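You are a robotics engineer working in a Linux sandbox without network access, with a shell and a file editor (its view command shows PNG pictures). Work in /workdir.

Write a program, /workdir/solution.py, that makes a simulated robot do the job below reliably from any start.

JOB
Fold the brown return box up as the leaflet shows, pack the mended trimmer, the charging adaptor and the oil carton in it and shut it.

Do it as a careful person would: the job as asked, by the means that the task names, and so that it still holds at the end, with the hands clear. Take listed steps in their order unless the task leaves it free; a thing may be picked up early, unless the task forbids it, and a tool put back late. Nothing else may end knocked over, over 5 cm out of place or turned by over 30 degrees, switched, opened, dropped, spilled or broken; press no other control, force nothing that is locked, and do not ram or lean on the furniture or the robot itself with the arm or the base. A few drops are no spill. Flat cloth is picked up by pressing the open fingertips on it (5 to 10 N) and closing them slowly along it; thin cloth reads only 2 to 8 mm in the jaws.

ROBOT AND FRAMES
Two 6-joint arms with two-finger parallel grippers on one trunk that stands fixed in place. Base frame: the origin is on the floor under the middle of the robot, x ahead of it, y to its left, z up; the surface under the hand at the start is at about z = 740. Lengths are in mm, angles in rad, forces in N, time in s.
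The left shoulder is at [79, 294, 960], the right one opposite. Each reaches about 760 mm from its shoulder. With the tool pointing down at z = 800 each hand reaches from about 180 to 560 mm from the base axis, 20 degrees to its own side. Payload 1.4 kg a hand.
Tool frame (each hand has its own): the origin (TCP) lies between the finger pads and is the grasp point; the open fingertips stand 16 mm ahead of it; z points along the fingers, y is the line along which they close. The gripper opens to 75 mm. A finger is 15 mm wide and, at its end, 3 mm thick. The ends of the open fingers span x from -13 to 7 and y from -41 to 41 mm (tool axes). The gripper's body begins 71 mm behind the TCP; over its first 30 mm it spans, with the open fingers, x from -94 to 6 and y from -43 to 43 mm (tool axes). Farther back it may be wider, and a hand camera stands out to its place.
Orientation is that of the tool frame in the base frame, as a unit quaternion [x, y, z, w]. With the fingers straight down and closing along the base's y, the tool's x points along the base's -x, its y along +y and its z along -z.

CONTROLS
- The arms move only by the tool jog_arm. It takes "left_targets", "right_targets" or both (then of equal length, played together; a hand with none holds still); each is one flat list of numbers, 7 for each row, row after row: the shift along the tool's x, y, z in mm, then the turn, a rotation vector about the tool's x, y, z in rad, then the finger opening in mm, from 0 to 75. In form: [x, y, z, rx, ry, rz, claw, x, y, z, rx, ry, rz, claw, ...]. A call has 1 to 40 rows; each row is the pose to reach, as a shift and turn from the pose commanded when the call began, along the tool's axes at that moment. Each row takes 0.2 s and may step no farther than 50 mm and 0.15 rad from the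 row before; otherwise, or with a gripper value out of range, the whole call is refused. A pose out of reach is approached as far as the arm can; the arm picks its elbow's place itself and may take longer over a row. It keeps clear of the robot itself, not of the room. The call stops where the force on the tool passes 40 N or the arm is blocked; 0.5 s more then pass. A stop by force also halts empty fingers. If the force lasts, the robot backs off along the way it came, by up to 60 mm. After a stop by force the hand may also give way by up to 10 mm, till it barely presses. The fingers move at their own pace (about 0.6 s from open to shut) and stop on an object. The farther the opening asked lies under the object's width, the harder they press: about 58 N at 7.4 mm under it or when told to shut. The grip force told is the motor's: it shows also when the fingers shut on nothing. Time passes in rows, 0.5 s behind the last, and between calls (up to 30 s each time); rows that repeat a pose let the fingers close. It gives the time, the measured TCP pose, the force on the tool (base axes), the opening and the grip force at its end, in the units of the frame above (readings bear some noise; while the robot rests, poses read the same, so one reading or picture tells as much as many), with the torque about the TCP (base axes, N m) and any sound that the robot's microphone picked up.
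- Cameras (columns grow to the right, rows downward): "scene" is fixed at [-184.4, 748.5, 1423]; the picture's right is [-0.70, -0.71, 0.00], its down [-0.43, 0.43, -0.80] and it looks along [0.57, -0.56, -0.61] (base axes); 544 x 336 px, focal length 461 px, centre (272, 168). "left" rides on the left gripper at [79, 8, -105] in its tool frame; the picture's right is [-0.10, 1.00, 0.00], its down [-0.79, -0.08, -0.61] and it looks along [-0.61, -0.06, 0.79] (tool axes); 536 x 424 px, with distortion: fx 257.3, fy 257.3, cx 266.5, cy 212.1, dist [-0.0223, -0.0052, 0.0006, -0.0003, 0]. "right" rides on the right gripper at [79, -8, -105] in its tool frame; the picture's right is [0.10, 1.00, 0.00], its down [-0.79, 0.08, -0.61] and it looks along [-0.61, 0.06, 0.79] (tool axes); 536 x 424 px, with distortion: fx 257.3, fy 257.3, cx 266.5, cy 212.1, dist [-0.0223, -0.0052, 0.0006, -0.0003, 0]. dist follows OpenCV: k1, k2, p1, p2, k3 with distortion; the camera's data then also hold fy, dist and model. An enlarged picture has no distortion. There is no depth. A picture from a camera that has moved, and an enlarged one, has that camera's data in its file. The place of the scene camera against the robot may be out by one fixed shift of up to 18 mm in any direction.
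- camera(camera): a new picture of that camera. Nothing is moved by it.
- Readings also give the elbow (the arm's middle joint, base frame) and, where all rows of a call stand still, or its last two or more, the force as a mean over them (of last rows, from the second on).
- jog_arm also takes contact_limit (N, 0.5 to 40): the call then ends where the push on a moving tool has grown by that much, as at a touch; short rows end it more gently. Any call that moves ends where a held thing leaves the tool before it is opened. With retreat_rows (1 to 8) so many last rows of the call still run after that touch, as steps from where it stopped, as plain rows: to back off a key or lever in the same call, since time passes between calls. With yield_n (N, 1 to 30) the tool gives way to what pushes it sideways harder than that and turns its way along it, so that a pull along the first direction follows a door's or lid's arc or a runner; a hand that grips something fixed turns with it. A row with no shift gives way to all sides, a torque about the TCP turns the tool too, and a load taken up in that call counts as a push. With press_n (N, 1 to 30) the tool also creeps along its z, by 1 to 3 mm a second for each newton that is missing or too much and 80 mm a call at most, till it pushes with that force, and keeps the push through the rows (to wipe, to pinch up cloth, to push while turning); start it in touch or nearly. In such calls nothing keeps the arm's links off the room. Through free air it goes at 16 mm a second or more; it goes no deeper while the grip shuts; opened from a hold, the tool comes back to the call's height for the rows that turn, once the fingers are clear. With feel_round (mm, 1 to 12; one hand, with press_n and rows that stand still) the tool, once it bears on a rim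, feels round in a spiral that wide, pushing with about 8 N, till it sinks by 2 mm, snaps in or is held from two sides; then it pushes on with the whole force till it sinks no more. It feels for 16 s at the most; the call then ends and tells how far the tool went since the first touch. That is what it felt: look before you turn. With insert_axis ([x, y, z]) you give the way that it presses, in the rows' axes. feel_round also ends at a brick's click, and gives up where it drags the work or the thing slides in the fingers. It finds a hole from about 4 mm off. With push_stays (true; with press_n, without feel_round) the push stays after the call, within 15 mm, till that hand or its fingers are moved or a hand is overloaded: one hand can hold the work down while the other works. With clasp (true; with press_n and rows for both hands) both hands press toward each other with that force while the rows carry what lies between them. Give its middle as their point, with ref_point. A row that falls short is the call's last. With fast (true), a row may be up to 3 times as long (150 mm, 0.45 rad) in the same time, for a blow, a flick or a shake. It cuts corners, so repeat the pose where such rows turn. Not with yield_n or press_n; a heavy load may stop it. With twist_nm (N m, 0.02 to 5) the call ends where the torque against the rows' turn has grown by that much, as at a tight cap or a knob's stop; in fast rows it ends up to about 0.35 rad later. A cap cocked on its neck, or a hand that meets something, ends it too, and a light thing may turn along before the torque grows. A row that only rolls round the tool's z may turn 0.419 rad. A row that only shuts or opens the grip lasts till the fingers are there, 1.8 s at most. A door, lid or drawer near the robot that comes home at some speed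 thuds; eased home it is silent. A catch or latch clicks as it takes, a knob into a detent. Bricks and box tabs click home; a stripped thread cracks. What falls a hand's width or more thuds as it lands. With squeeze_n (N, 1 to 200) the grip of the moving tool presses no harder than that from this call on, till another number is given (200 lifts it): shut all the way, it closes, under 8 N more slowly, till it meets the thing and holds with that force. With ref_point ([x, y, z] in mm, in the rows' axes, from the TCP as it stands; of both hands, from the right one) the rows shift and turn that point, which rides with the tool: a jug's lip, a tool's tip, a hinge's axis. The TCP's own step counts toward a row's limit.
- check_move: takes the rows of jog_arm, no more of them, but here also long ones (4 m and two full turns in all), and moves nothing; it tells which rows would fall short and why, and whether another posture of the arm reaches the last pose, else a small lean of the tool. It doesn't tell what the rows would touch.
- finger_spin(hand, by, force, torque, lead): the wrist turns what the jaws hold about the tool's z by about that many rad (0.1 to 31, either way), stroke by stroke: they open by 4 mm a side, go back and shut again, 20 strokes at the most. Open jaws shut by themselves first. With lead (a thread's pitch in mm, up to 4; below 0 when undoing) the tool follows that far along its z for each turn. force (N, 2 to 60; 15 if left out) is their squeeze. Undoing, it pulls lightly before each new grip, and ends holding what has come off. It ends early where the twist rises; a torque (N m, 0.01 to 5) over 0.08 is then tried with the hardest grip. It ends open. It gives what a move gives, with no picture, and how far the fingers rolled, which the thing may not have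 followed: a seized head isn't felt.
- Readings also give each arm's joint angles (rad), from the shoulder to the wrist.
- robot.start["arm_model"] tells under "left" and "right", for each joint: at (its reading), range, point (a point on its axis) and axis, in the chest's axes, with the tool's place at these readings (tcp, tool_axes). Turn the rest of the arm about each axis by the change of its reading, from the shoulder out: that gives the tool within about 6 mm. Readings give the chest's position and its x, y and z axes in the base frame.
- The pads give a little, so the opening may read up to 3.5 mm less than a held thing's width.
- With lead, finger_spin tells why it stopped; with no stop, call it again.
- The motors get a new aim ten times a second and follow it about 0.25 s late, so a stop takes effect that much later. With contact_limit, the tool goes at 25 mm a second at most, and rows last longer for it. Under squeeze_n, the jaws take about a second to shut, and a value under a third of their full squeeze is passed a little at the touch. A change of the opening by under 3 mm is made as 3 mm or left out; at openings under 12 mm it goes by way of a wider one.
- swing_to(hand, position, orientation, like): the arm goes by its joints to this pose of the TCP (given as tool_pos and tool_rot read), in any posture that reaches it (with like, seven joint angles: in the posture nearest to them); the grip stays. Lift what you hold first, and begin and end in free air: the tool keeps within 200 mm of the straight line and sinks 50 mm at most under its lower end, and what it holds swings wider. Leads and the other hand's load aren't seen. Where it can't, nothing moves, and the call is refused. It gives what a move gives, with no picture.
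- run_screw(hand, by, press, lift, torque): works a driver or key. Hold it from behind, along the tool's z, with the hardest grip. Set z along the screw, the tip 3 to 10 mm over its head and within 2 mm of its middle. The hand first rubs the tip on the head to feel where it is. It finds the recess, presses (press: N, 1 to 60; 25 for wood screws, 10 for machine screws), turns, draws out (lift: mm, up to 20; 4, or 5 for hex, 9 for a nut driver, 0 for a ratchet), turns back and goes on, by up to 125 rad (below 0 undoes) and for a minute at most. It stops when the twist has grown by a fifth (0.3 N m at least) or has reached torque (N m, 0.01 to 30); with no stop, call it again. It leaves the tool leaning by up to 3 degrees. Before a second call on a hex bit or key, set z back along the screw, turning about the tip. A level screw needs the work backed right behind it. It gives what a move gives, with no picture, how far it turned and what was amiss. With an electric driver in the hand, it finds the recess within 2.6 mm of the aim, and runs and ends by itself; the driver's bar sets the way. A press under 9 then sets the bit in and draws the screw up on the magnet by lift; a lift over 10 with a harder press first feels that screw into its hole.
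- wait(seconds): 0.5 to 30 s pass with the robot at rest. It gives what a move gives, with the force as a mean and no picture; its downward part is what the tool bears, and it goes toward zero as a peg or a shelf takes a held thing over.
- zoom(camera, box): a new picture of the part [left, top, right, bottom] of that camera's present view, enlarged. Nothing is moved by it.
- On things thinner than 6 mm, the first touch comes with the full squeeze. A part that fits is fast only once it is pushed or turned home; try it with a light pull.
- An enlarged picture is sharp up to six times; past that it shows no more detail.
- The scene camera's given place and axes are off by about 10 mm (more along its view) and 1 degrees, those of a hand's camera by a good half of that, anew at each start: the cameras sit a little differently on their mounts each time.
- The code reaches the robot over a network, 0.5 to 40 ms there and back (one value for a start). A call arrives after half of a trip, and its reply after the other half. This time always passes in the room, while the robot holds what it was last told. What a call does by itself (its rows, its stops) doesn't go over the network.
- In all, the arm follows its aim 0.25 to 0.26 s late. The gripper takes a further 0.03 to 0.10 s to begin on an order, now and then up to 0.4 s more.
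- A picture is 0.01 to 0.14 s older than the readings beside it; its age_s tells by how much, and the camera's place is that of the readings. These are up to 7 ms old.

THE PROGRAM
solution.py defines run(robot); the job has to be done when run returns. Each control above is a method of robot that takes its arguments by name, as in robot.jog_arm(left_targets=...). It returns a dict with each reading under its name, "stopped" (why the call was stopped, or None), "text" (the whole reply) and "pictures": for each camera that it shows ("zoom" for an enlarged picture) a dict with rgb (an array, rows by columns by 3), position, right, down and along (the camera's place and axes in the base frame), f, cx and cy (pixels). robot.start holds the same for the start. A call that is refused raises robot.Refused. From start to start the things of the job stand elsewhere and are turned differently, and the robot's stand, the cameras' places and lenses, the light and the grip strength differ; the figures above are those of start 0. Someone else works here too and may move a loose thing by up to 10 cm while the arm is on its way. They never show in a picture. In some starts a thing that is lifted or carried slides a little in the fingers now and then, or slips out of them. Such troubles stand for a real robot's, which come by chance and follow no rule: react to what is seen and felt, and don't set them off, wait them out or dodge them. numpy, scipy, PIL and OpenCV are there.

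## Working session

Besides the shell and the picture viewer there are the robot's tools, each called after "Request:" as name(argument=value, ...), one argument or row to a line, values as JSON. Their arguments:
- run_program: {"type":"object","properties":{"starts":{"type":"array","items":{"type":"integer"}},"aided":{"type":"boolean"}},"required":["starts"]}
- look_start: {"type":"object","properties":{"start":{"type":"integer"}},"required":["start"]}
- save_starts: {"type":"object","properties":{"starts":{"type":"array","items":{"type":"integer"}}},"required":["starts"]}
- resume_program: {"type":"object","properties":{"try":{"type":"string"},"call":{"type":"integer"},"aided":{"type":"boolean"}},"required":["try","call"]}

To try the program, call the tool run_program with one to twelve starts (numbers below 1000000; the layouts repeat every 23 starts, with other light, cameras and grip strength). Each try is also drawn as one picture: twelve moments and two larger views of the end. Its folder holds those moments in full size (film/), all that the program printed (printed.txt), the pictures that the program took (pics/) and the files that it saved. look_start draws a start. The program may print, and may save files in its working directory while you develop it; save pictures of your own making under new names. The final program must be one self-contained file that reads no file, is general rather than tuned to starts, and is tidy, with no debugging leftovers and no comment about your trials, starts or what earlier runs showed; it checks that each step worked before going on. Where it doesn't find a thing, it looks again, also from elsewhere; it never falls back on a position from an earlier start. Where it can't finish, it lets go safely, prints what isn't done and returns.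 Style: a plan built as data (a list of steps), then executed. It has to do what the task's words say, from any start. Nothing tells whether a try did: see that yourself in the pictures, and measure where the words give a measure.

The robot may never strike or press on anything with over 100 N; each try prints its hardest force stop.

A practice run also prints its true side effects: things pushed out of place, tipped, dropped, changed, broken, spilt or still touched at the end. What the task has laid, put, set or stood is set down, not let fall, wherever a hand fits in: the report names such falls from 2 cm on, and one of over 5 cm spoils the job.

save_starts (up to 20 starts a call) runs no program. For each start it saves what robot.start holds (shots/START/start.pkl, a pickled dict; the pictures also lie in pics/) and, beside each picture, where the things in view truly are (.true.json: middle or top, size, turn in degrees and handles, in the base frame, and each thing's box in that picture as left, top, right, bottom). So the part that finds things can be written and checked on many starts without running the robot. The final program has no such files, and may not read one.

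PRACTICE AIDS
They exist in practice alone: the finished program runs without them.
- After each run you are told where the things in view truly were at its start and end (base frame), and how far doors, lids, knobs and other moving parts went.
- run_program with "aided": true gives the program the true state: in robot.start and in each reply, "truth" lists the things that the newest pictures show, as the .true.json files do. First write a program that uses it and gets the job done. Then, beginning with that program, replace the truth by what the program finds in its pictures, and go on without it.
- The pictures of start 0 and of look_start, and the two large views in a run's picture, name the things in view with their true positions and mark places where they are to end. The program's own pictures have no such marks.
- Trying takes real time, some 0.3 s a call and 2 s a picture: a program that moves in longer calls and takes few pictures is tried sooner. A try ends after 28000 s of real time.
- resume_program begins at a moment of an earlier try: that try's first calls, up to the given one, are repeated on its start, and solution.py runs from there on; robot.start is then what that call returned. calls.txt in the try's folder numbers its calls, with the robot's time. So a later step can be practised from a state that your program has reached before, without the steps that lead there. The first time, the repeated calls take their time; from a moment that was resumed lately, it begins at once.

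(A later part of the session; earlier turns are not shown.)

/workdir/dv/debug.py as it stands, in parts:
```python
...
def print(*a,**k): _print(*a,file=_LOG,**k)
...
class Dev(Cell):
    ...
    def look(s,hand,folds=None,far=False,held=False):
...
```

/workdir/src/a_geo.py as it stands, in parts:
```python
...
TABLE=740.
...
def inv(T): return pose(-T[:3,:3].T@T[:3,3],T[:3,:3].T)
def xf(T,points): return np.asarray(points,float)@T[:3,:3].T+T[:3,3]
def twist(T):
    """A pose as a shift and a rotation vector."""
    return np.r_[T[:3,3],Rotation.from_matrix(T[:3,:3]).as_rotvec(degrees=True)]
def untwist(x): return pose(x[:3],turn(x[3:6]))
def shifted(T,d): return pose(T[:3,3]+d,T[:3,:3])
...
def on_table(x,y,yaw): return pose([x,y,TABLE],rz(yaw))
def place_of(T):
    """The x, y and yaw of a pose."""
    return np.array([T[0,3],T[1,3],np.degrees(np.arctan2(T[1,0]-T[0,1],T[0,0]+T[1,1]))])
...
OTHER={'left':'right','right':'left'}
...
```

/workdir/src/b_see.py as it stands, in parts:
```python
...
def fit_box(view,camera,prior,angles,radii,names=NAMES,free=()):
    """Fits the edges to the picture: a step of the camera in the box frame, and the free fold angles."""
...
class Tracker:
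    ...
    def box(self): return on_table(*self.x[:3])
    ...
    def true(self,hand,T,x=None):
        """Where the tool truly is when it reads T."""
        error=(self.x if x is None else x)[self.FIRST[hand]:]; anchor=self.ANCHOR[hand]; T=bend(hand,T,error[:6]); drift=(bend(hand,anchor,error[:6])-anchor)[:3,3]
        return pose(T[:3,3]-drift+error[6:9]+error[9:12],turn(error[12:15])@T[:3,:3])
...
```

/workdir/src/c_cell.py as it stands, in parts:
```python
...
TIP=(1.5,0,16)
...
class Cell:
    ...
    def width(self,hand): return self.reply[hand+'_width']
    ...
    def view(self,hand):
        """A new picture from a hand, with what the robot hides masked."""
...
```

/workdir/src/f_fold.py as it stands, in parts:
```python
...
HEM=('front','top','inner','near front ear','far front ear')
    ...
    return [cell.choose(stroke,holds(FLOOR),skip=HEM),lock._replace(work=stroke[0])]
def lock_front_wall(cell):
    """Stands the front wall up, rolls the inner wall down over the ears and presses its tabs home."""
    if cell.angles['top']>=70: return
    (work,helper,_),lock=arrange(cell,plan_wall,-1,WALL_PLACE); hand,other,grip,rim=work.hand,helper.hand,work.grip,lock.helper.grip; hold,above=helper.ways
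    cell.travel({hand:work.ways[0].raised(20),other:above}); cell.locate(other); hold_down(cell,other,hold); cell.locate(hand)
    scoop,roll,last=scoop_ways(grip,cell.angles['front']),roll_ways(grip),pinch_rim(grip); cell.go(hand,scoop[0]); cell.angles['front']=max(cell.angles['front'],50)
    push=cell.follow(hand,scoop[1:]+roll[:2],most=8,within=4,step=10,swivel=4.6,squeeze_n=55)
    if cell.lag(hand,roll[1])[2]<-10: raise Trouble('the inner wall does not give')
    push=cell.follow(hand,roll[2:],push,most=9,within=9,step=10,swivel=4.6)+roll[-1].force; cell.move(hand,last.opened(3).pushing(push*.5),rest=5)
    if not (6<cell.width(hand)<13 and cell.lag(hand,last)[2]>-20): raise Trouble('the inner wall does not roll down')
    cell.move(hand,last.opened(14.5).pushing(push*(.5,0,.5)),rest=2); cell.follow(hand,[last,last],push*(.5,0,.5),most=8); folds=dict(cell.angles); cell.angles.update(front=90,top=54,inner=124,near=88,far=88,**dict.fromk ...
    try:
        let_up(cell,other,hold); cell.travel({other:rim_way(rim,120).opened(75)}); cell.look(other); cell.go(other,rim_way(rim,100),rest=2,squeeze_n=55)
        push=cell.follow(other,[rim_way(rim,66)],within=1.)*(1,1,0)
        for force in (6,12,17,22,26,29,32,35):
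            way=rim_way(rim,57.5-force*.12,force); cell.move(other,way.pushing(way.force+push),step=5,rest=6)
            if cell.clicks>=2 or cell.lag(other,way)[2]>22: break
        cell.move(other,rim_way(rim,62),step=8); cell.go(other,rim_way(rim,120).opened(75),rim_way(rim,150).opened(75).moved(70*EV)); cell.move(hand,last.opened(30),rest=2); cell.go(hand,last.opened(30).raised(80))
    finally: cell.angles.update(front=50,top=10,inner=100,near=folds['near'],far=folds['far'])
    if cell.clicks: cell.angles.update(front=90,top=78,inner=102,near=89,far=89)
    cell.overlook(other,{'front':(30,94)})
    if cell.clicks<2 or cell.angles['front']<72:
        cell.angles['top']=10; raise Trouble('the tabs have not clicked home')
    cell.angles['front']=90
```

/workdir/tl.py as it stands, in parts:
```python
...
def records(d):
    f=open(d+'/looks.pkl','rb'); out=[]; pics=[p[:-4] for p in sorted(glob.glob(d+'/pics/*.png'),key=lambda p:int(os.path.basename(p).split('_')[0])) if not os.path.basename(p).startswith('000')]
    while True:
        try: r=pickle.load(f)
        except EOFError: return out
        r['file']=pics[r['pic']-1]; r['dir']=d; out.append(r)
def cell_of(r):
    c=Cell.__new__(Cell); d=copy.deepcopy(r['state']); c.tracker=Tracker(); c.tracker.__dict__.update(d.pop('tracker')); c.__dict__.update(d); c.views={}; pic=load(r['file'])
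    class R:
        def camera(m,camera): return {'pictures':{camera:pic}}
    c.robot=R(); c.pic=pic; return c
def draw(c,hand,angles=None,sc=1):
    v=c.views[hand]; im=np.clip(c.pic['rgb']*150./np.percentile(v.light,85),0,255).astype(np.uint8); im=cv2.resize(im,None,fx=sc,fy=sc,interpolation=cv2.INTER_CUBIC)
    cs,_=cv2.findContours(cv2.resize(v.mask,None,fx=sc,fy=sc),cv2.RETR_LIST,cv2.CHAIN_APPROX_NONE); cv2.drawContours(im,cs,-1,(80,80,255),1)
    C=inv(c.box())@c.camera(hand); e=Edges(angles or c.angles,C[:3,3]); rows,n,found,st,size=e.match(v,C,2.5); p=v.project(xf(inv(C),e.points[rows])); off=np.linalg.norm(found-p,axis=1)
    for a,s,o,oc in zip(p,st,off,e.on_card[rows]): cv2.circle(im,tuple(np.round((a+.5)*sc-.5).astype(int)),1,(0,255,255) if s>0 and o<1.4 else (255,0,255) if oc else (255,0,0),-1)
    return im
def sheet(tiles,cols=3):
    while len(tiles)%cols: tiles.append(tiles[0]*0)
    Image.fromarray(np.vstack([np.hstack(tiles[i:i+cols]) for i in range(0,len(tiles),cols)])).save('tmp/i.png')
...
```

View /workdir/tmp/i.png

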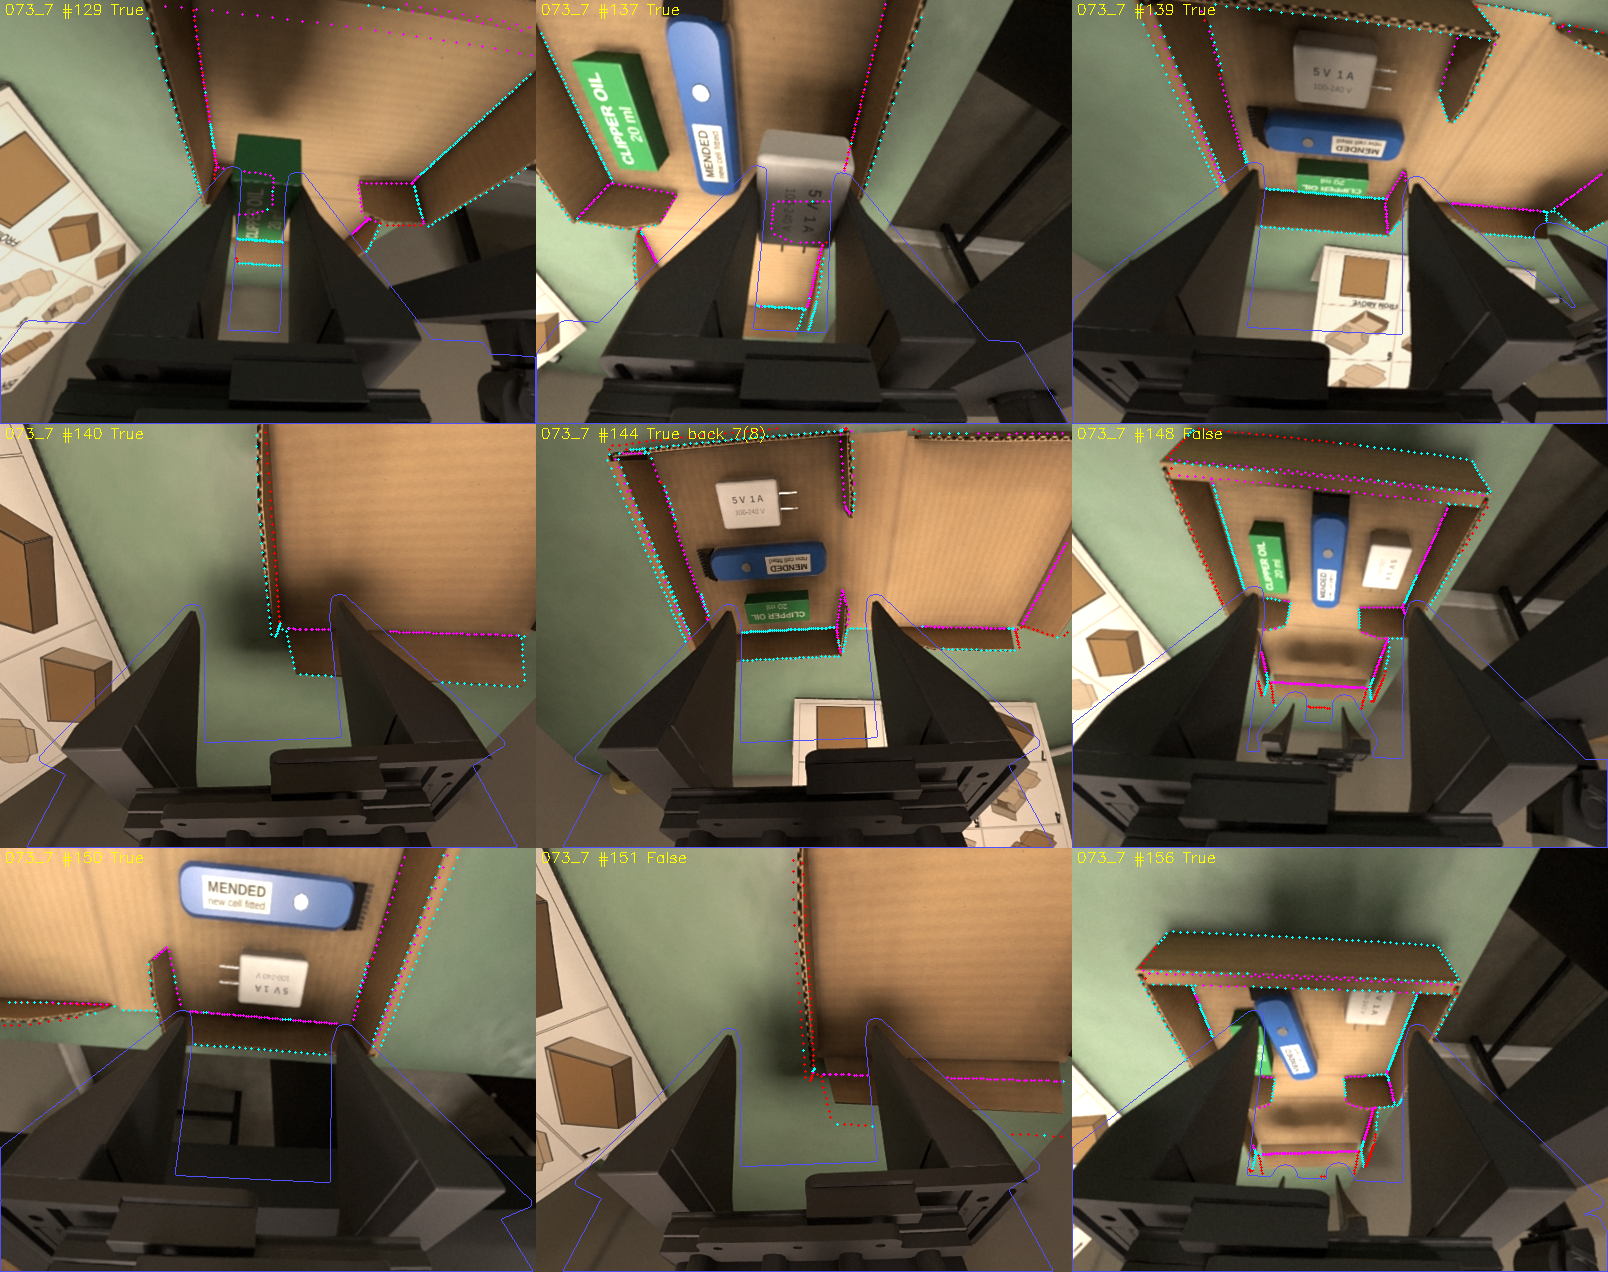

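```bash
cd /workdir; cat > tmp/w10.py <<'E'
import sys; sys.path.insert(0,'.')
from tl import *
for run in sys.argv[1:]:
    print(run)
    for r in records('runs/'+run.replace('_','_start')):
        if 'hand' not in r or r['who']!='lock_front_wall': continue
        c=cell_of(r); b0=place_of(c.box()); ok=c.look(r['hand'],r['folds'],r['far'],r.get('held',False)); b=r['box']; B=on_table(*b['centre'][:2],b['yaw'])
        print(' #%d'%r['pic'],r['hand'][0],ok,'est',b0,place_of(c.box()),'true',place_of(B),'R',xf(inv(c.box())@c.true('right'),TIP),'w%.0f'%c.width('right'),'F',c.box()[:3,:3].T@c.reply['right_contact_force'],{k[:7]:round(v) for k,v in r['seen'].items() if k in HEM+('near','far')})
E
python3 tmp/w10.py 073_10 073_12 073_7 072_1 072_10 072_17 | cut -c1-290
```

```text
073_10
 #69 l True est [380.5 148.6   6.2] [382.  149.6   6.2] true [384. 144.   6.] R [ -38.4 -145.4  118.7] w75 F [-0.8 -0.6  1.1] {'inner': 86, 'top': 2, 'near fr': 88, 'front': 19, 'near': 78, 'far': 80, 'far fro': 86}
 #70 r True est [382.  149.6   6.2] [382.  149.9   6.2] true [384. 144.   6.] R [ -38.5 -145.8  117.8] w75 F [-0.4  0.   0.6] {'inner': 86, 'top': 2, 'near': 78, 'near fr': 88, 'far': 80, 'front': 19, 'far fro': 86}
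 #71 l True est [382.  149.9   6.2] [373.2 143.2   6.8] true [374. 129.   7.] R [-44.5 -92.5  19.6] w10 F [ 1.2  2.5 -0.1] {'near fr': 90, 'inner': 120, 'front': 90, 'top': 59, 'near': 88, 'far fro': 90, 'far': 88}
073_12
 #80 l True est [378.4 155.7   6.5] [379.2 157.5   6.5] true [382. 154.   6.] R [ -47.9 -148.1  112.5] w75 F [ 0.2 -0.3  1.5] {'inner': 86, 'top': 2, 'near fr': 87, 'front': 18, 'far': 77, 'near': 65, 'far fro': 86}
 #81 r True est [379.2 157.5   6.5] [377.  154.3   6.2] true [382. 154.   6.] R [ -42.9 -143.8  113.4] w75 F [-0.1  0.   0.9] {'inner': 86, 'top': 2, 'near fr': 87, 'far': 77, 'near': 65, 'front': 18, 'far fro': 86}
 #83 l True est [376.8 156.7   6.1] [377.6 155.5   6. ] true [382. 154.   6.] R [ -49.6 -119.8  133.3] w75 F [-0.2 -0.6  0.4] {'inner': 86, 'near fr': 87, 'top': 2, 'front': 19, 'far': 77, 'near': 65, 'far fro': 86}
 #84 r True est [377.6 155.5   6. ] [374.6 133.4   6.3] true [382. 154.   6.] R [-44.9 -98.1 132.1] w75 F [-0.9  0.5  0.4] {'inner': 86, 'far': 77, 'near fr': 87, 'near': 65, 'top': 2, 'front': 19, 'far fro': 86}
 #89 l True est [393.5 147.2   6.7] [395.2 160.    6.7] true [399. 158.   7.] R [ -54.2 -133.3  130.1] w75 F [ 0.8  0.9 -0.7] {'inner': 69, 'near fr': 87, 'top': -1, 'far': 77, 'front': 18, 'near': 65, 'far fro': 85}
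 #90 r True est [395.2 160.    6.7] [393.2 130.9   6.5] true [399. 158.   7.] R [ -48.1 -104.7  129.9] w75 F [ 1.2  1.  -0.9] {'inner': 69, 'far': 77, 'near fr': 87, 'near': 65, 'top': -1, 'front': 18, 'far fro': 85}
 #91 l False est [393.2 130.9   6.5] [393.2 130.9   6.5] true [401. 225.   2.] R [-48.9 -41.4  28.4] w10 F [-1.  -1.3 -0.6] {'inner': 81, 'top': 0, 'near fr': 88, 'front': 9, 'far fro': 85, 'near': 65, 'far': 77}
 #92 l False est [393.2 130.9   6.5] [393.2 130.9   6.5] true [398. 208.   4.] R [-52.1 -80.9  98.9] w30 F [ 0.5  0.9 -0.5] {'inner': 77, 'near fr': 88, 'top': 0, 'front': 8, 'near': 65, 'far fro': 85, 'far': 77}
 #94 l True est [393.5 212.5   4.1] [393.5 212.5   4. ] true [398. 208.   4.] R [ -50.  -122.5  135.4] w75 F [0.  0.4 3.5] {'near fr': 88, 'inner': 77, 'far': 77, 'top': 0, 'front': 8, 'near': 65, 'far fro': 85}
 #95 r True est [393.5 212.5   4. ] [391.3 179.5   4.1] true [398. 208.   4.] R [-46.6 -88.7 134.9] w75 F [-0.5  0.1  0.9] {'far': 77, 'near fr': 88, 'inner': 77, 'near': 65, 'top': 0, 'front': 8, 'far fro': 85}
073_7
 #77 l True est [402.6 164.9   6. ] [405.1 166.5   6. ] true [404. 160.   6.] R [ -51.5 -145.4  119.1] w75 F [1.2 0.3 0.5] {'inner': 85, 'near fr': 86, 'top': 2, 'front': 19, 'near': 76, 'far': 74, 'far fro': 87}
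 #78 r True est [405.1 166.5   6. ] [406.4 169.6   5.8] true [404. 160.   6.] R [ -53.5 -150.1  119.7] w75 F [0.3 0.1 1.1] {'inner': 85, 'near fr': 86, 'far': 74, 'top': 2, 'near': 76, 'front': 19, 'far fro': 87}
 #80 l True est [398.9 192.9   1.9] [400.3 191.3   1.9] true [400. 184.   2.] R [ -48.8 -121.8  133.5] w75 F [-0.2 -0.6 -0.1] {'inner': 85, 'top': 1, 'near fr': 86, 'front': 52, 'near': 77, 'far': 75, 'far fro': 87}
 #81 r True est [400.3 191.3   1.9] [400.7 191.9   1.8] true [400. 184.   2.] R [ -49.3 -122.4  132.4] w75 F [ 0.1 -0.6  0.2] {'inner': 85, 'top': 1, 'near fr': 86, 'far': 75, 'near': 77, 'front': 52, 'far fro': 87}
 #82 l True est [400.7 191.9   1.8] [401.8 188.9   1.8] true [398. 180.   2.] R [-55.6 -86.7  26.8] w10 F [-0.6 -0.5 -2.2] {'near fr': 90, 'inner': 120, 'front': 90, 'top': 56, 'near': 88, 'far': 88}
 #83 l True est [401.8 188.9   1.8] [399.3 187.    2. ] true [398. 180.   2.] R [-49.5 -79.1 100.5] w30 F [ 0.6  0.1 -0.5] {'top': 78, 'near fr': 90, 'inner': 101, 'front': 90, 'near': 89, 'far': 89}
072_1
 #55 l True est [397.5 146.    4.4] [399.  147.    4.4] true [403. 143.   4.] R [ -49.8 -144.9  118. ] w75 F [-0.1  1.1  0.4] {'inner': 86, 'near fr': 86, 'top': 1, 'front': 17, 'near': 75, 'far': 77, 'far fro': 87}
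 #56 r True est [399.  147.    4.4] [398.7 147.2   4.7] true [403. 143.   4.] R [ -50.  -144.7  116.7] w75 F [-0.1  0.3 -0.1] {'inner': 86, 'near fr': 86, 'far': 77, 'near': 75, 'top': 1, 'front': 17, 'far fro': 87}
 #57 l True est [398.7 147.2   4.7] [398.4 147.6   4.3] true [401. 146.   4.] R [-47.3 -81.2  22.7] w10 F [2.  2.6 5.6] {'near fr': 90, 'inner': 120, 'front': 90, 'top': 57, 'near': 88, 'far fro': 90, 'far': 88}
 #58 l True est [398.4 147.6   4.3] [390.5 143.6   5.3] true [394. 134.   5.] R [-47.2 -83.9  95.7] w30 F [-0.8 -0.5 -2. ] {'top': 77, 'near fr': 90, 'inner': 102, 'front': 90, 'near': 89, 'far': 89, 'far fro': 90}
072_10
 #64 l True est [396.3 149.6   7.1] [397.7 149.8   7.1] true [398. 145.   7.] R [ -49.7 -144.5  119.2] w75 F [ 0.4 -0.1  0.7] {'inner': 85, 'near fr': 84, 'top': 2, 'front': 19, 'far': 79, 'near': 76, 'far fro': 88}
 #65 r True est [397.7 149.8   7.1] [396.4 149.3   7. ] true [398. 145.   7.] R [ -47.3 -144.2  118. ] w75 F [-0.6 -1.5  1.3] {'inner': 85, 'far': 79, 'near fr': 84, 'top': 2, 'near': 76, 'front': 19, 'far fro': 88}
 #66 l True est [396.4 149.3   7. ] [397.6 149.3   7.3] true [399. 145.   7.] R [-45.7 -78.   24.8] w10 F [ 1.5 -0.8  7. ] {'near fr': 90, 'inner': 121, 'front': 90, 'top': 56, 'near': 88, 'far fro': 90, 'far': 88}
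 #67 l True est [397.6 149.3   7.3] [397.7 149.5   7.4] true [398. 145.   7.] R [-52.2 -86.5  98.5] w30 F [-0.6 -0.8 -2. ] {'top': 78, 'near fr': 90, 'inner': 101, 'front': 90, 'near': 89, 'far': 89, 'far fro': 90}
072_17
 #68 l True est [398.7 146.9   7.3] [399.5 148.4   7.2] true [399. 148.   7.] R [ -50.  -145.9  120.2] w75 F [-0.6 -0.4  1.5] {'inner': 84, 'near fr': 85, 'top': 2, 'front': 19, 'near': 78, 'far': 78, 'far fro': 88}
 #69 r True est [399.5 148.4   7.2] [398.1 146.6   7.2] true [399. 148.   7.] R [ -47.6 -143.6  119.1] w75 F [-1.1 -0.1  0. ] {'inner': 84, 'far': 78, 'near fr': 85, 'near': 78, 'top': 2, 'front': 19, 'far fro': 88}
 #70 l True est [398.1 146.6   7.2] [385.6 118.6   7.6] true [383. 127.   8.] R [-49.3 -74.8  18.5] w10 F [1.5 1.9 0.2] {'near fr': 90, 'inner': 120, 'front': 90, 'top': 59, 'near': 88, 'far fro': 90, 'far': 88}
 #71 l True est [385.6 118.6   7.6] [384.7 119.6   8.7] true [381. 124.   9.] R [-49.9 -84.6 100.2] w30 F [-1.  -0.4 -1.4] {'top': 77, 'near fr': 90, 'inner': 102, 'front': 90, 'far': 89, 'near': 89, 'far fro': 90}
```

```bash
cd /workdir; sed -n '/MARK 8/,/MARK 9/p' runs/069_start13/log.txt | cut -c1-170 | head -90
```

```text
MARK 8 592.3 fold the front wall up and over the ears [77s]
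   drew 2 [412.  76.  -3.] [400. 150.   7.] est [400. 148.   7.] true [403. 132.   3.]
   drew 2 [402. 132.   3.] [400. 150.   7.] est [397. 148.   7.] true [401. 142.   6.]
  slid [412.  75.  -3.] > [400. 150.   7.] [395. 145.   5.]
  plan [395. 145.   5.] r[-55,1,24|(0,60),30,0]9 r[-55,1,24|80,45,0]12
    > lock_front_wall r [ -49. -145.   94.] F [-0.  0.  2.] w75 
    > lock_front_wall r [ -52. -122.   34.] F [0. 0. 0.] w75 
    > lock_front_wall r [ -48. -109.   38.] F [-1. -1.  1.] w75 
    > lock_front_wall r [ -51. -105.   41.] F [-1.  0. -1.] w75 front=23
    > lock_front_wall r [ -51. -103.   44.] F [ 1. -1. -2.] w75 front=26
    > lock_front_wall r [-52. -98.  47.] F [ 0. -2. -2.] w75 front=33
    > lock_front_wall r [-52. -94.  50.] F [-3. -5.  1.] w75 front=37
    > lock_front_wall r [-52. -92.  51.] F [ 0. -2. -1.] w75 front=40
    > lock_front_wall r [-51. -86.  54.] F [-1. -6.  2.] w75 front=45
    > lock_front_wall r [-51. -83.  55.] F [ 0. -4.  1.] w75 front=48
    > lock_front_wall r [-50. -80.  55.] F [-2. -5. -1.] w75 front=51
    > lock_front_wall r [-50. -78.  56.] F [-2. -6.  0.] w75 front=53
    > lock_front_wall r [-50. -76.  57.] F [-1. -7. -0.] w75 front=57
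    > lock_front_wall r [-51. -65.  62.] F [-1. -4. -1.] w75 front=78
    > lock_front_wall r [-50. -64.  60.] F [-1. -5. -1.] w62 nfe=89 front=88
    > lock_front_wall r [-50. -64.  60.] F [-2. -5.  0.] w62 ffe=89
    > lock_front_wall r [-50. -64.  59.] F [-1. -4. -1.] w62 
    > lock_front_wall r [-50. -64.  53.] F [-2. -5.  0.] w52 nfe=91 front=91
    > lock_front_wall r [-50. -64.  53.] F [-2. -3.  1.] w51 
    > lock_front_wall r [-49. -66.  52.] F [-2. -3.  1.] w51 nfe=89 front=88
    > lock_front_wall r [-47. -65.  49.] F [-3. -3.  4.] w47 inner=92 top=3 front=90
    > lock_front_wall r [-48. -65.  47.] F [-1. -3.  4.] w47 inner=94
    > lock_front_wall r [-48. -65.  46.] F [-1. -4.  4.] w47 inner=96
    > lock_front_wall r [-48. -65.  44.] F [-4. -8. 11.] w42 inner=100 top=5 near=80
    > lock_front_wall r [-48. -67.  40.] F [-6. -9. 16.] w37 inner=108
    > lock_front_wall r [-48. -67.  39.] F [-2. -5. 14.] w36 inner=110 near=82 far=82
    > lock_front_wall r [-48. -68.  37.] F [-2. -4. 15.] w36 inner=112 top=7
    > lock_front_wall r [-48. -70.  35.] F [-4. -7. 16.] w31 inner=115 top=14
    > lock_front_wall r [-48. -72.  35.] F [-3. -4. 16.] w29 inner=117 near=84 far=84
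    > lock_front_wall r [-48. -72.  34.] F [-3. -4. 16.] w27 inner=119
    > lock_front_wall r [-48. -74.  33.] F [-3. -5. 17.] w23 top=21 inner=121
    > lock_front_wall r [-48. -76.  32.] F [-3. -4. 16.] w19 top=25 inner=124 near=86 far=86
    > lock_front_wall r [-47. -77.  30.] F [-1. -4. 15.] w18 top=28
    > lock_front_wall r [-46. -81.  32.] F [1. 0. 8.] w10 top=47
    > lock_front_wall r [-46. -83.  30.] F [-5. -3. 10.] w8 top=54
    > lock_front_wall r [-46. -83.  30.] F [0. 1. 9.] w8 
    > lock_front_wall r [-46. -83.  30.] F [-2. -1. 11.] w8 top=56 near=88 far=88
    > lock_front_wall l [ 82. -82. 101.] F [ 7. -4.  0.] w0 inner=122
    > lock_front_wall l [ 79. -80.  66.] F [-4.  2.  1.] w0 
    > lock_front_wall l [ 79. -80.  66.] F [ 0. -1. -1.] w0 
    > lock_front_wall l [ 78. -77.  56.] F [ 2. -2.  6.] w0 
    > lock_front_wall l [ 77. -78.  54.] F [-1.  1. 11.] w0 top=57
    > lock_front_wall l [ 77. -77.  53.] F [-0. -0. 16.] w0 
    > lock_front_wall l [ 76. -77.  52.] F [ 0.  0. 20.] w0 
    > lock_front_wall l [ 75. -76.  49.] F [ 0. -1. 24.] w0 
    > lock_front_wall l [ 75. -76.  48.] F [ 0. -1. 27.] w0 
    > lock_front_wall l [ 73. -75.  43.] F [ 0.  0. 29.] w0 
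  STOP lock_front_wall t714 stopped in row 5 (left hand): the arm was blocked (hand on something outsid
    > lock_front_wall l [ 75. -80.  58.] F [-2.  1.  1.] w0 
    > lock_front_wall l [ 76. -79.  57.] F [ 3. -2.  2.] w0 
    > lock_front_wall l [ 79. -77. 105.] F [-4.  2. -2.] w75 
    > lock_front_wall l [ 76.  -8. 132.] F [ 6. -3.  1.] w75 
    > lock_front_wall r [-47. -77.  30.] F [ 0. -0.  1.] w30 inner=106 top=38 front=88
    > lock_front_wall r [-53. -85.  93.] F [ 0.  0. -1.] w30 top=35 inner=100 back=2
  #69 lock_front_wall l FAILED  47/0.35 53/0.41 61/0.31
  #70 lock_front_wall l front 56(52) inner!100/84 top!10/29 206/0.56 208/0.57 209/0.57 183/0.54 253/0.56
Trouble while trying to fold the front wall up and over the ears: the tabs have not clicked home.
  plan [392. 137.   5.] r[-55,1,24|(0,60),30,0]7 r[-55,1,24|80,45,0]11
    > lock_front_wall r [ -51. -118.  116.] F [1. 1. 2.] w75 back=0
    > lock_front_wall r [-52. -97.  50.] F [-1. -1.  2.] w75 
    > lock_front_wall r [-50. -93.  53.] F [ 0. -1.  1.] w75 
    > lock_front_wall r [-48. -80.  58.] F [-0. -1. -0.] w75 
    > lock_front_wall r [-49. -78.  56.] F [-0. -1. -0.] w75 
    > lock_front_wall r [-50. -77.  56.] F [-0. -1. -1.] w75 front=54
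    > lock_front_wall r [-50. -77.  56.] F [-1. -2.  1.] w75 
    > lock_front_wall r [-50. -71.  58.] F [-1. -2. -1.] w75 nfe=89 inner=79 front=64 ffe=88
    > lock_front_wall r [-50. -69.  60.] F [ 1. -1. -1.] w75 nfe=92 front=68 ffe=90
    > lock_front_wall r [-50. -70.  56.] F [-0. -3. -1.] w62 nfe=94 inner=77 front=74
    > lock_front_wall r [-51. -68.  51.] F [ 2. -2.  1.] w51 nfe=98 top=28 front=79
    > lock_front_wall r [-51. -65.  47.] F [-1. -4.  2.] w47 nfe=105 front=86 ffe=96
    > lock_front_wall r [-51. -65.  46.] F [-2. -3.  3.] w47 
    > lock_front_wall r [-51. -65.  46.] F [-1. -4.  6.] w47 
    > lock_front_wall l [-1. 69.  2.] F [ 1.  3. 18.] w75 nfe=111 top=26 inner=80 front=91 near=87 ffe=101
    > lock_front_wall r [-50. -63.  44.] F [-2. -5.  8.] w41 
    > lock_front_wall r [-50. -63.  44.] F [-2. -4.  9.] w41 
    > lock_front_wall r [-50. -63.  43.] F [-3. -5. 10.] w41 far=84
    > lock_front_wall r [-54. -70.   8.] F [-1. -1.  1.] w35 nfe=90 front=89 inner=111 top=40 far=86 ffe=90
    > lock_front_wall r [-54. -71.  14.] F [ 0.  2. -0.] w35 
    > lock_front_wall r [-53. -72.  28.] F [ 2.  2. -2.] w35 inner=105 top=36
    > lock_front_wall r [-51. -74.  30.] F [-0.  1.  2.] w26 inner=110
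    > lock_front_wall r [-51. -78.  29.] F [-2.  0.  3.] w17 top=42 inner=119
    > lock_front_wall r [-51. -81.  28.] F [-1.  2.  3.] w8 top=56 inner=123
    > lock_front_wall r [-50. -80.  26.] F [-1. -0.  2.] w11 top=52
    > lock_front_wall r [-50. -80.  25.] F [-3. -2.  3.] w11 
    > lock_front_wall r [-50. -80.  25.] F [-4. -3.  5.] w10 inner=121 top=54
```

```bash
cd /workdir; awk '$2>759 && $2<790' runs/073_start12/calls.txt | tr '\n' ';'; echo; awk '$2>776 && $2<826' runs/073_start7/calls.txt | tr '\n' ';'; echo;  awk '$2>740 && $2<822' runs/073_start10/calls.txt | tr '\n' ';'; echo; ls runs/073_start12/film runs/073_start7/film; grep -h "edge" runs/073*/log.txt | cut -c1-100; cat > tmp/w11.py <<'E'
import sys; sys.path.insert(0,'.')
from tl import *
R={r['pic']:r for r in records('runs/073_start12') if 'hand' in r}
for p in (80,81,82,83):
    c=cell_of(R[p]); print(p,R[p]['hand'],R[p]['who'],c.tracker.x[18:33],c.tracker.x[3:18],{k:round(v) for k,v in c.angles.items() if v}, R[p]['box']['centre'])
E
python3 tmp/w11.py
```

```text
462 760.0 s wait;463 765.0 s jog_arm;464 765.0 s camera;465 766.3 s jog_arm;466 768.0 s jog_arm;467 768.0 s camera;468 768.9 s jog_arm;469 771.0 s jog_arm;470 771.9 s jog_arm;471 772.8 s jog_arm;472 774.0 s jog_arm;473 775.0 s jog_arm;474 776.0 s jog_arm;475 776.9 s jog_arm;476 778.0 s jog_arm;477 778.9 s jog_arm;478 780.0 s jog_arm;479 781.4 s jog_arm;480 785.3 s jog_arm;481 785.3 s camera;
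451 777.4 s wait;452 782.2 s jog_arm;453 782.2 s camera;454 785.3 s jog_arm;455 787.2 s jog_arm;456 787.2 s camera;457 789.5 s jog_arm;458 791.6 s jog_arm;459 792.8 s jog_arm;460 793.9 s jog_arm;461 794.9 s jog_arm;462 795.8 s jog_arm;463 797.0 s jog_arm;464 797.9 s jog_arm;465 798.9 s jog_arm;466 800.0 s jog_arm;467 800.9 s jog_arm;468 801.9 s jog_arm;469 803.0 s jog_arm;470 804.0 s jog_arm;471 804.9 s jog_arm;472 806.1 s jog_arm;473 807.0 s jog_arm;474 808.0 s jog_arm;475 809.0 s jog_arm;476 810.3 s jog_arm;477 811.3 s jog_arm;478 812.4 s jog_arm;479 813.8 s jog_arm;480 814.9 s jog_arm;481 815.9 s jog_arm;482 817.0 s jog_arm;483 817.9 s jog_arm;484 819.3 s jog_arm;485 820.4 s jog_arm;486 821.5 s jog_arm;487 822.9 s jog_arm;
425 740.6 s wait;426 745.8 s jog_arm;427 745.8 s camera;428 747.0 s jog_arm;429 749.0 s jog_arm;430 749.0 s camera;431 749.8 s jog_arm;432 751.9 s jog_arm;433 753.0 s jog_arm;434 754.2 s jog_arm;435 755.1 s jog_arm;436 756.2 s jog_arm;437 757.2 s jog_arm;438 758.1 s jog_arm;439 759.2 s jog_arm;440 760.1 s jog_arm;441 761.0 s jog_arm;442 762.0 s jog_arm;443 762.9 s jog_arm;444 764.0 s jog_arm;445 765.5 s jog_arm;446 766.8 s jog_arm;447 767.7 s jog_arm;448 768.6 s jog_arm;449 770.0 s jog_arm;450 770.9 s jog_arm;451 771.8 s jog_arm;452 772.9 s jog_arm;453 774.4 s jog_arm;454 776.0 s jog_arm;455 776.9 s jog_arm;456 778.4 s jog_arm;457 779.9 s jog_arm;458 780.8 s jog_arm;459 781.8 s jog_arm;460 782.7 s jog_arm;461 784.4 s jog_arm;462 785.5 s jog_arm;463 787.2 s jog_arm;464 788.1 s jog_arm;465 789.6 s jog_arm;466 791.0 s jog_arm;467 792.3 s jog_arm;468 793.0 s jog_arm;469 793.9 s jog_arm;470 794.8 s jog_arm;471 795.8 s jog_arm;472 796.9 s jog_arm;473 804.5 s jog_arm;474 804.5 s camera;475 805.9 s jog_arm;476 806.8 s jog_arm;477 807.7 s jog_arm;478 808.6 s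 jog_arm;479 811.6 s jog_arm;480 814.3 s jog_arm;481 816.2 s jog_arm;482 817.1 s jog_arm;483 818.1 s jog_arm;484 819.2 s jog_arm;485 820.3 s jog_arm;486 821.4 s jog_arm;
runs/073_start12/film:
00_0s.png
01_57s.png
02_94s.png
03_161s.png
04_200s.png
05_301s.png
06_417s.png
07_544s.png
08_625s.png
09_771s.png
10_865s.png
11_1016s.png

runs/073_start7/film:
00_0s.png
01_72s.png
02_168s.png
03_359s.png
04_592s.png
05_794s.png
06_1090s.png
07_1364s.png
08_1551s.png
09_1734s.png
10_1746s.png
11_1895s.png
  edge 150.0 foot [537.  -5. 632. 415.] ('t', array([ 328., -221.,   20.])) ('a', array([ 253., -303
  edge 285.0 foot [685. -60. 732. 365.] ('t', array([582.,  16.,  36.])) ('a', array([ 496., -146., 
  edge 155.0 foot [548.  20. 622. 444.] ('t', array([433.,   8.,  18.])) ('a', array([ 258., -140., 
  edge 245.0 foot [653. 103. 676. 532.] ('t', array([415., -77.,  11.])) ('a', array([ 461., -213., 
80 left lock_front_wall [ 0.6  1.   3.1 -0.1  1.2  0.7 -5.6 -7.9  1.1 -0.9 -0.7 -1.7 -0.7  0.1  0.1] [-0.4  0.2 -0.  -1.1 -2.4  3.4 -0.8  3.2 -0.4 -0.  -0.2 -1.3  0.3 -0.3 -0.2] {'front': 22, 'inner': 88, 'near': 80, 'near front ear': 92, 'near back ear': 83, 'far': 77, 'far front ear': 82, 'far back ear': 85} [382.0, 154.0, 742.0]
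81 right lock_front_wall [ 0.6  1.   3.1 -0.1  1.2  0.7 -5.7 -7.9  1.1 -0.8 -0.7 -1.7 -0.7  0.1  0.1] [-0.4  0.3 -0.  -1.1 -2.3  3.4 -0.8  3.3 -0.3 -0.2 -0.5  0.6 -0.2 -0.2 -0.1] {'front': 22, 'inner': 88, 'near': 80, 'near front ear': 92, 'near back ear': 83, 'far': 77, 'far front ear': 82, 'far back ear': 85} [382.0, 154.0, 741.0]
82 left attempt [ 0.6  1.1  2.9  0.1  1.2  0.7 -5.5 -7.8  1.1  0.4  0.8 -0.5 -0.7 -0.   0. ] [-0.4  0.3 -0.  -1.1 -2.3  3.4 -1.   3.  -0.3 -0.7 -1.4  0.6 -0.2 -0.2 -0.2] {'front': 50, 'inner': 88, 'near': 80, 'near front ear': 92, 'near back ear': 83, 'far': 77, 'far front ear': 82, 'far back ear': 85} [382.0, 154.0, 742.0]
83 left lock_front_wall [ 0.6  1.1  2.8  0.1  1.2  0.7 -5.5 -7.7  1.1  0.3  1.3 -0.5 -0.7 -0.   0. ] [-0.4  0.1  0.2 -1.2 -2.2  3.5 -0.9  3.  -0.3 -0.2 -1.3 -1.1 -0.6 -0.4 -0.1] {'front': 50, 'inner': 88, 'near': 80, 'near front ear': 92, 'near back ear': 83, 'far': 77, 'far front ear': 82, 'far back ear': 85} [382.0, 154.0, 742.0]
```

```bash
cd /workdir; python3 - <<'E'
from PIL import Image
a=[Image.open(f).convert('RGB') for f in ('runs/073_start12/film/09_771s.png','runs/073_start7/film/05_794s.png')]
print(a[0].size)
im=Image.new('RGB',(1600,700))
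for i,x in enumerate(a):
    w,h=x.size; im.paste(x.crop((int(w*.25),0,int(w*.8),int(h*.78))).resize((800,700),Image.LANCZOS),(800*i,0))
im.save('tmp/i.png')
E
```

```text
(640, 400)
```

View /workdir/tmp/i.png

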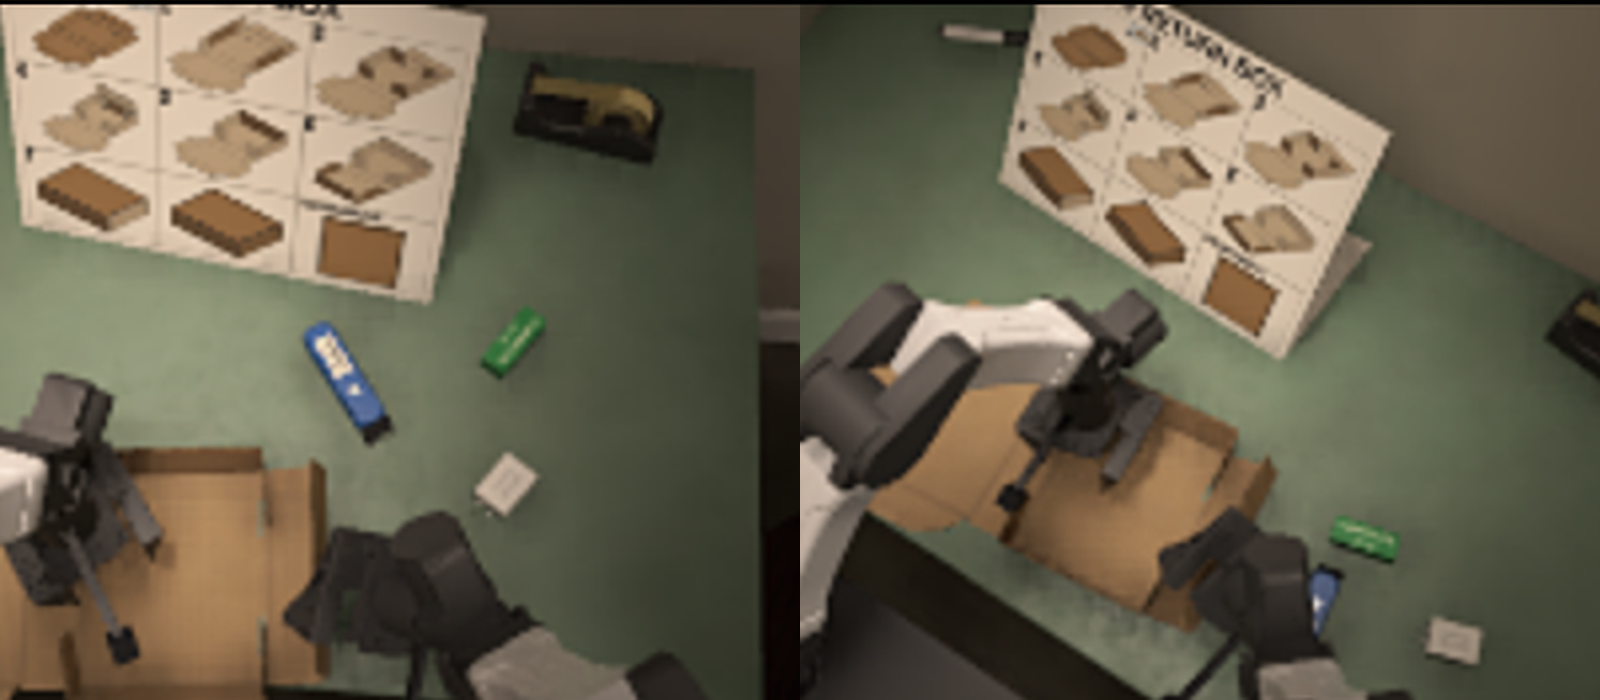

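```bash
cd /workdir; cat > tmp/w12.py <<'E'
import sys; sys.path.insert(0,'.')
from tl import *
for run in sys.argv[1:]:
    out=[]
    for r in records('runs/'+run.replace('_','_start')):
        if 'hand' not in r: continue
        c=cell_of(r); o=OTHER[r['hand']]; F=c.reply[o+'_contact_force']
        if F[2]>7 and c.width(o)>60:
            T=c.true(o); z=[xf(T,[(x,s*c.width(o)/2+s*1.5,16) for x in (7,-4)])[:,2].min()-TABLE for s in (1,-1)]
            out.append('#%d%s %.0f/%.0f'%(r['pic'],o[0],*z))
    print(run,*out); print('    L',c.tracker.x[3:12],'R',c.tracker.x[18:27])
E
python3 tmp/w12.py 073_10 073_12 073_7 073_2 072_1 072_10 072_17 072_7| cut -c1-330
```

```text
073_10 #40r -1/0 #41r -0/0 #43r -0/0 #44r -0/0 #49l 3/2 #50l 3/2 #55l 2/1 #56l 2/1 #64l 2/1 #65l 2/1 #70l 3/2
    L [ 0.1  0.1  0.6 -2.2 -0.9 -0.9 -0.7  2.9  0.1] R [-0.1  0.5  0.5  1.5 -0.5 -5.3  0.9 -2.9 -0.9]
073_12 #40r -1/-1 #41r -1/-1 #43r -1/-2 #44r -1/-2 #52l 2/3 #53l 2/2 #64l 1/1 #65l 1/1 #66l 1/1 #74l 1/1 #75l 1/1 #76l 1/1 #81l 2/2 #84l 2/2 #90l 2/2 #95l 2/2
    L [-0.3 -0.1  0.5 -1.3 -2.2  3.5 -0.8  3.4 -0.2] R [ 0.6  1.   2.7  0.5  1.3  0.6 -4.7 -7.4  0.8]
073_7 #36r -1/-0 #37r -1/-0 #39r -3/-2 #40r -3/-2 #51l 2/1 #52l 1/1 #66l 1/2 #67l 1/1 #72l 1/-0 #73l 1/0 #78l 2/1 #81l 2/2
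    L [-0.  -0.1  0.3  0.5 -0.1  2.8  3.   7.9 -0.4] R [ 0.4  0.9  1.4  2.5  0.2 -4.2  3.2 -8.6 -2.7]
073_2 #32r -1/-1 #33r -1/-1 #45r 2/2 #46r 2/1 #48l 1/1 #49l 1/1 #70l -1/0
    L [-0.1 -0.3  0.6  1.2  0.3  3.8  3.3  3.   0.3] R [ 0.2  0.6  0.5 -0.7 -0.1 -1.4  2.7 -3.  -1.5]
072_1 #27r -1/-1 #28r -1/-1 #30r -2/-1 #31r -2/-1 #36l 1/1 #37l 1/1 #39l 1/1 #40l 1/1 #50l 0/0 #51l 0/0 #56l 1/0
    L [ 0.6  0.2  0.5  0.7 -0.5  1.4 -3.   6.5 -0.7] R [-0.2  0.4  0.4  3.6 -2.   1.  -1.3 -7.   0.1]
072_10 #35r -0/1 #36r -0/1 #38r -1/-0 #39r -1/-0 #44l 2/2 #45l 2/2 #50l 2/1 #51l 2/1 #59l 1/1 #60l 1/1 #65l 2/2
    L [ 0.1 -0.   0.4 -2.  -0.7 -0.8  0.4  2.5 -0.6] R [-0.2  0.3  0.9  1.3 -1.1 -5.2  0.9 -2.4 -0.5]
072_17 #30r -1/-0 #31r -1/-0 #42r -1/-0 #43r -1/-0 #48l 3/3 #49l 3/3 #54l 2/2 #55l 2/2 #63l 3/3 #64l 3/3 #69l 3/3
    L [-0.2  0.2  0.9 -1.6 -1.4  0.4  1.5  0.2 -0.9] R [-0.   0.9 -0.7  2.3  0.2  1.6  0.7 -5.6 -1.2]
072_7 #46r -1/0 #47r -1/0 #48r -1/0 #49r -1/0 #52r -1/-0 #53r -1/-0 #54r -1/-0 #55r -1/-0 #58r -2/-0 #59r -2/-0 #60r -2/-0 #61r -2/-0 #64r -1/1 #65r -1/1 #66r -1/1 #67r -1/1
    L [ 0.2 -0.2  0.1  0.6 -0.2  2.9 -0.9  6.9 -0.9] R [-0.   0.8  0.8  3.   0.2 -4.5  0.6 -8.2 -2.4]
```

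```bash
cd /workdir; cat > tmp/w13.py <<'E'
import sys; sys.path.insert(0,'.')
from tl import *
tiles=[]
for run in sys.argv[1:]:
    for r in records('runs/'+run.replace('_','_start')):
        if r.get('hand')!='right' or r['who']!='lock_front_wall': continue
        c=cell_of(r); h='right'; v=c.view(h); ang={**c.angles,**{k:x for k,x in r['known'].items() if k in c.angles}}
        cam=inv(c.box())@c.camera(h); M=c.mounts[h]; prior=np.diag([8,8,8,2,2,2.])**2; best=None
        for d in [np.zeros(3),*np.eye(3)*9,*np.eye(3)*-9]:
            c0=shifted(cam,d); s=fit_box(v,c0,prior,ang,[16,10,6,3,2.5])
            if best is None or s.good*s.share>best[0].good*best[0].share: best=s,c0@untwist(s.step)
        s,C=best; tip=(7,-37.5,16); a=xf(cam@inv(M),tip); b=xf(C@inv(M),tip); old=c.look(h); o=xf(inv(c.box())@c.true(h),tip)
        print(run,r['pic'],'pred',a,'free-pred',b-a,'rot',twist(C@inv(cam))[3:],'%d/%.2f'%(s.good,s.share),'sd',np.sqrt(np.diag(s.covariance)),'look-pred',o-a)
        c.tracker.x[:3]=place_of(c.box()); c.camera=lambda hand:c.box()@C; tiles.append(draw(c,h,ang))
sheet(tiles[:9])
E
python3 tmp/w13.py 073_12 073_10 073_7 072_1 072_10 072_17
```

```text
073_12 81 pred [ -53.4 -174.9   87.9] free-pred [ 7.2  1.5 -5.4] rot [ 0.1 -0.7 -0.1] 203/0.87 sd [0.5 1.1 0.6 0.2 0.1 0.1] look-pred [4.7 3.4 0.1]
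073_12 84 pred [ -54.8 -146.7  106.9] free-pred [ 2.5 -1.9 -4.2] rot [ 0.5 -0.6 -0.4] 229/0.90 sd [0.6 1.  0.6 0.2 0.1 0.1] look-pred [ 4.3 21.5 -0.7]
073_12 90 pred [ -59.2 -159.7  104.6] free-pred [ 2.4  0.2 -3. ] rot [ 0.2 -0.4  0.2] 224/0.94 sd [0.7 1.2 0.7 0.2 0.1 0.1] look-pred [ 6.3 28.1 -1. ]
073_12 95 pred [ -56.1 -147.6  108.7] free-pred [ 1.6  2.4 -2.4] rot [ 0.7 -0.2 -0.3] 151/0.88 sd [0.8 1.4 0.8 0.3 0.2 0.1] look-pred [ 4.9 33.9 -0.6]
073_10 70 pred [ -43.3 -172.    92.1] free-pred [-0.5 -1.2 -1.4] rot [-0.6 -0.4 -0.1] 151/0.81 sd [0.7 1.6 1.  0.3 0.2 0.2] look-pred [-0.1 -0.7 -0.5]
073_7 78 pred [ -56.4 -171.5   91.7] free-pred [ 1.5 -0.4 -0.8] rot [-0.5 -0.9  0.1] 192/0.93 sd [0.6 1.2 0.7 0.2 0.1 0.1] look-pred [-1.5 -5.   1.3]
073_7 81 pred [ -54.  -148.   106.5] free-pred [ 0.2  2.9 -3.5] rot [-0.1 -0.8 -0.3] 105/0.92 sd [1.1 2.  1.  0.4 0.2 0.1] look-pred [-0.4 -0.8 -0.8]
072_1 56 pred [ -55.  -171.1   91. ] free-pred [-0.6 -1.7 -1.7] rot [-0.3 -0.4 -0.4] 246/0.93 sd [0.6 1.1 0.7 0.2 0.1 0.1] look-pred [-0.2 -0.3 -0.7]
072_10 65 pred [ -54.9 -171.    92.5] free-pred [ 0.3 -2.6 -0.5] rot [-0.6 -0.3  0. ] 155/0.76 sd [0.6 1.3 0.8 0.2 0.2 0.1] look-pred [ 2.6  0.  -0.7]
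072_17 69 pred [ -55.  -172.2   93.5] free-pred [ 0.2 -2.2 -0.3] rot [-0.3  0.3 -0.1] 199/0.85 sd [0.6 1.3 0.7 0.2 0.1 0.1] look-pred [ 2.5  2.  -0.9]
```

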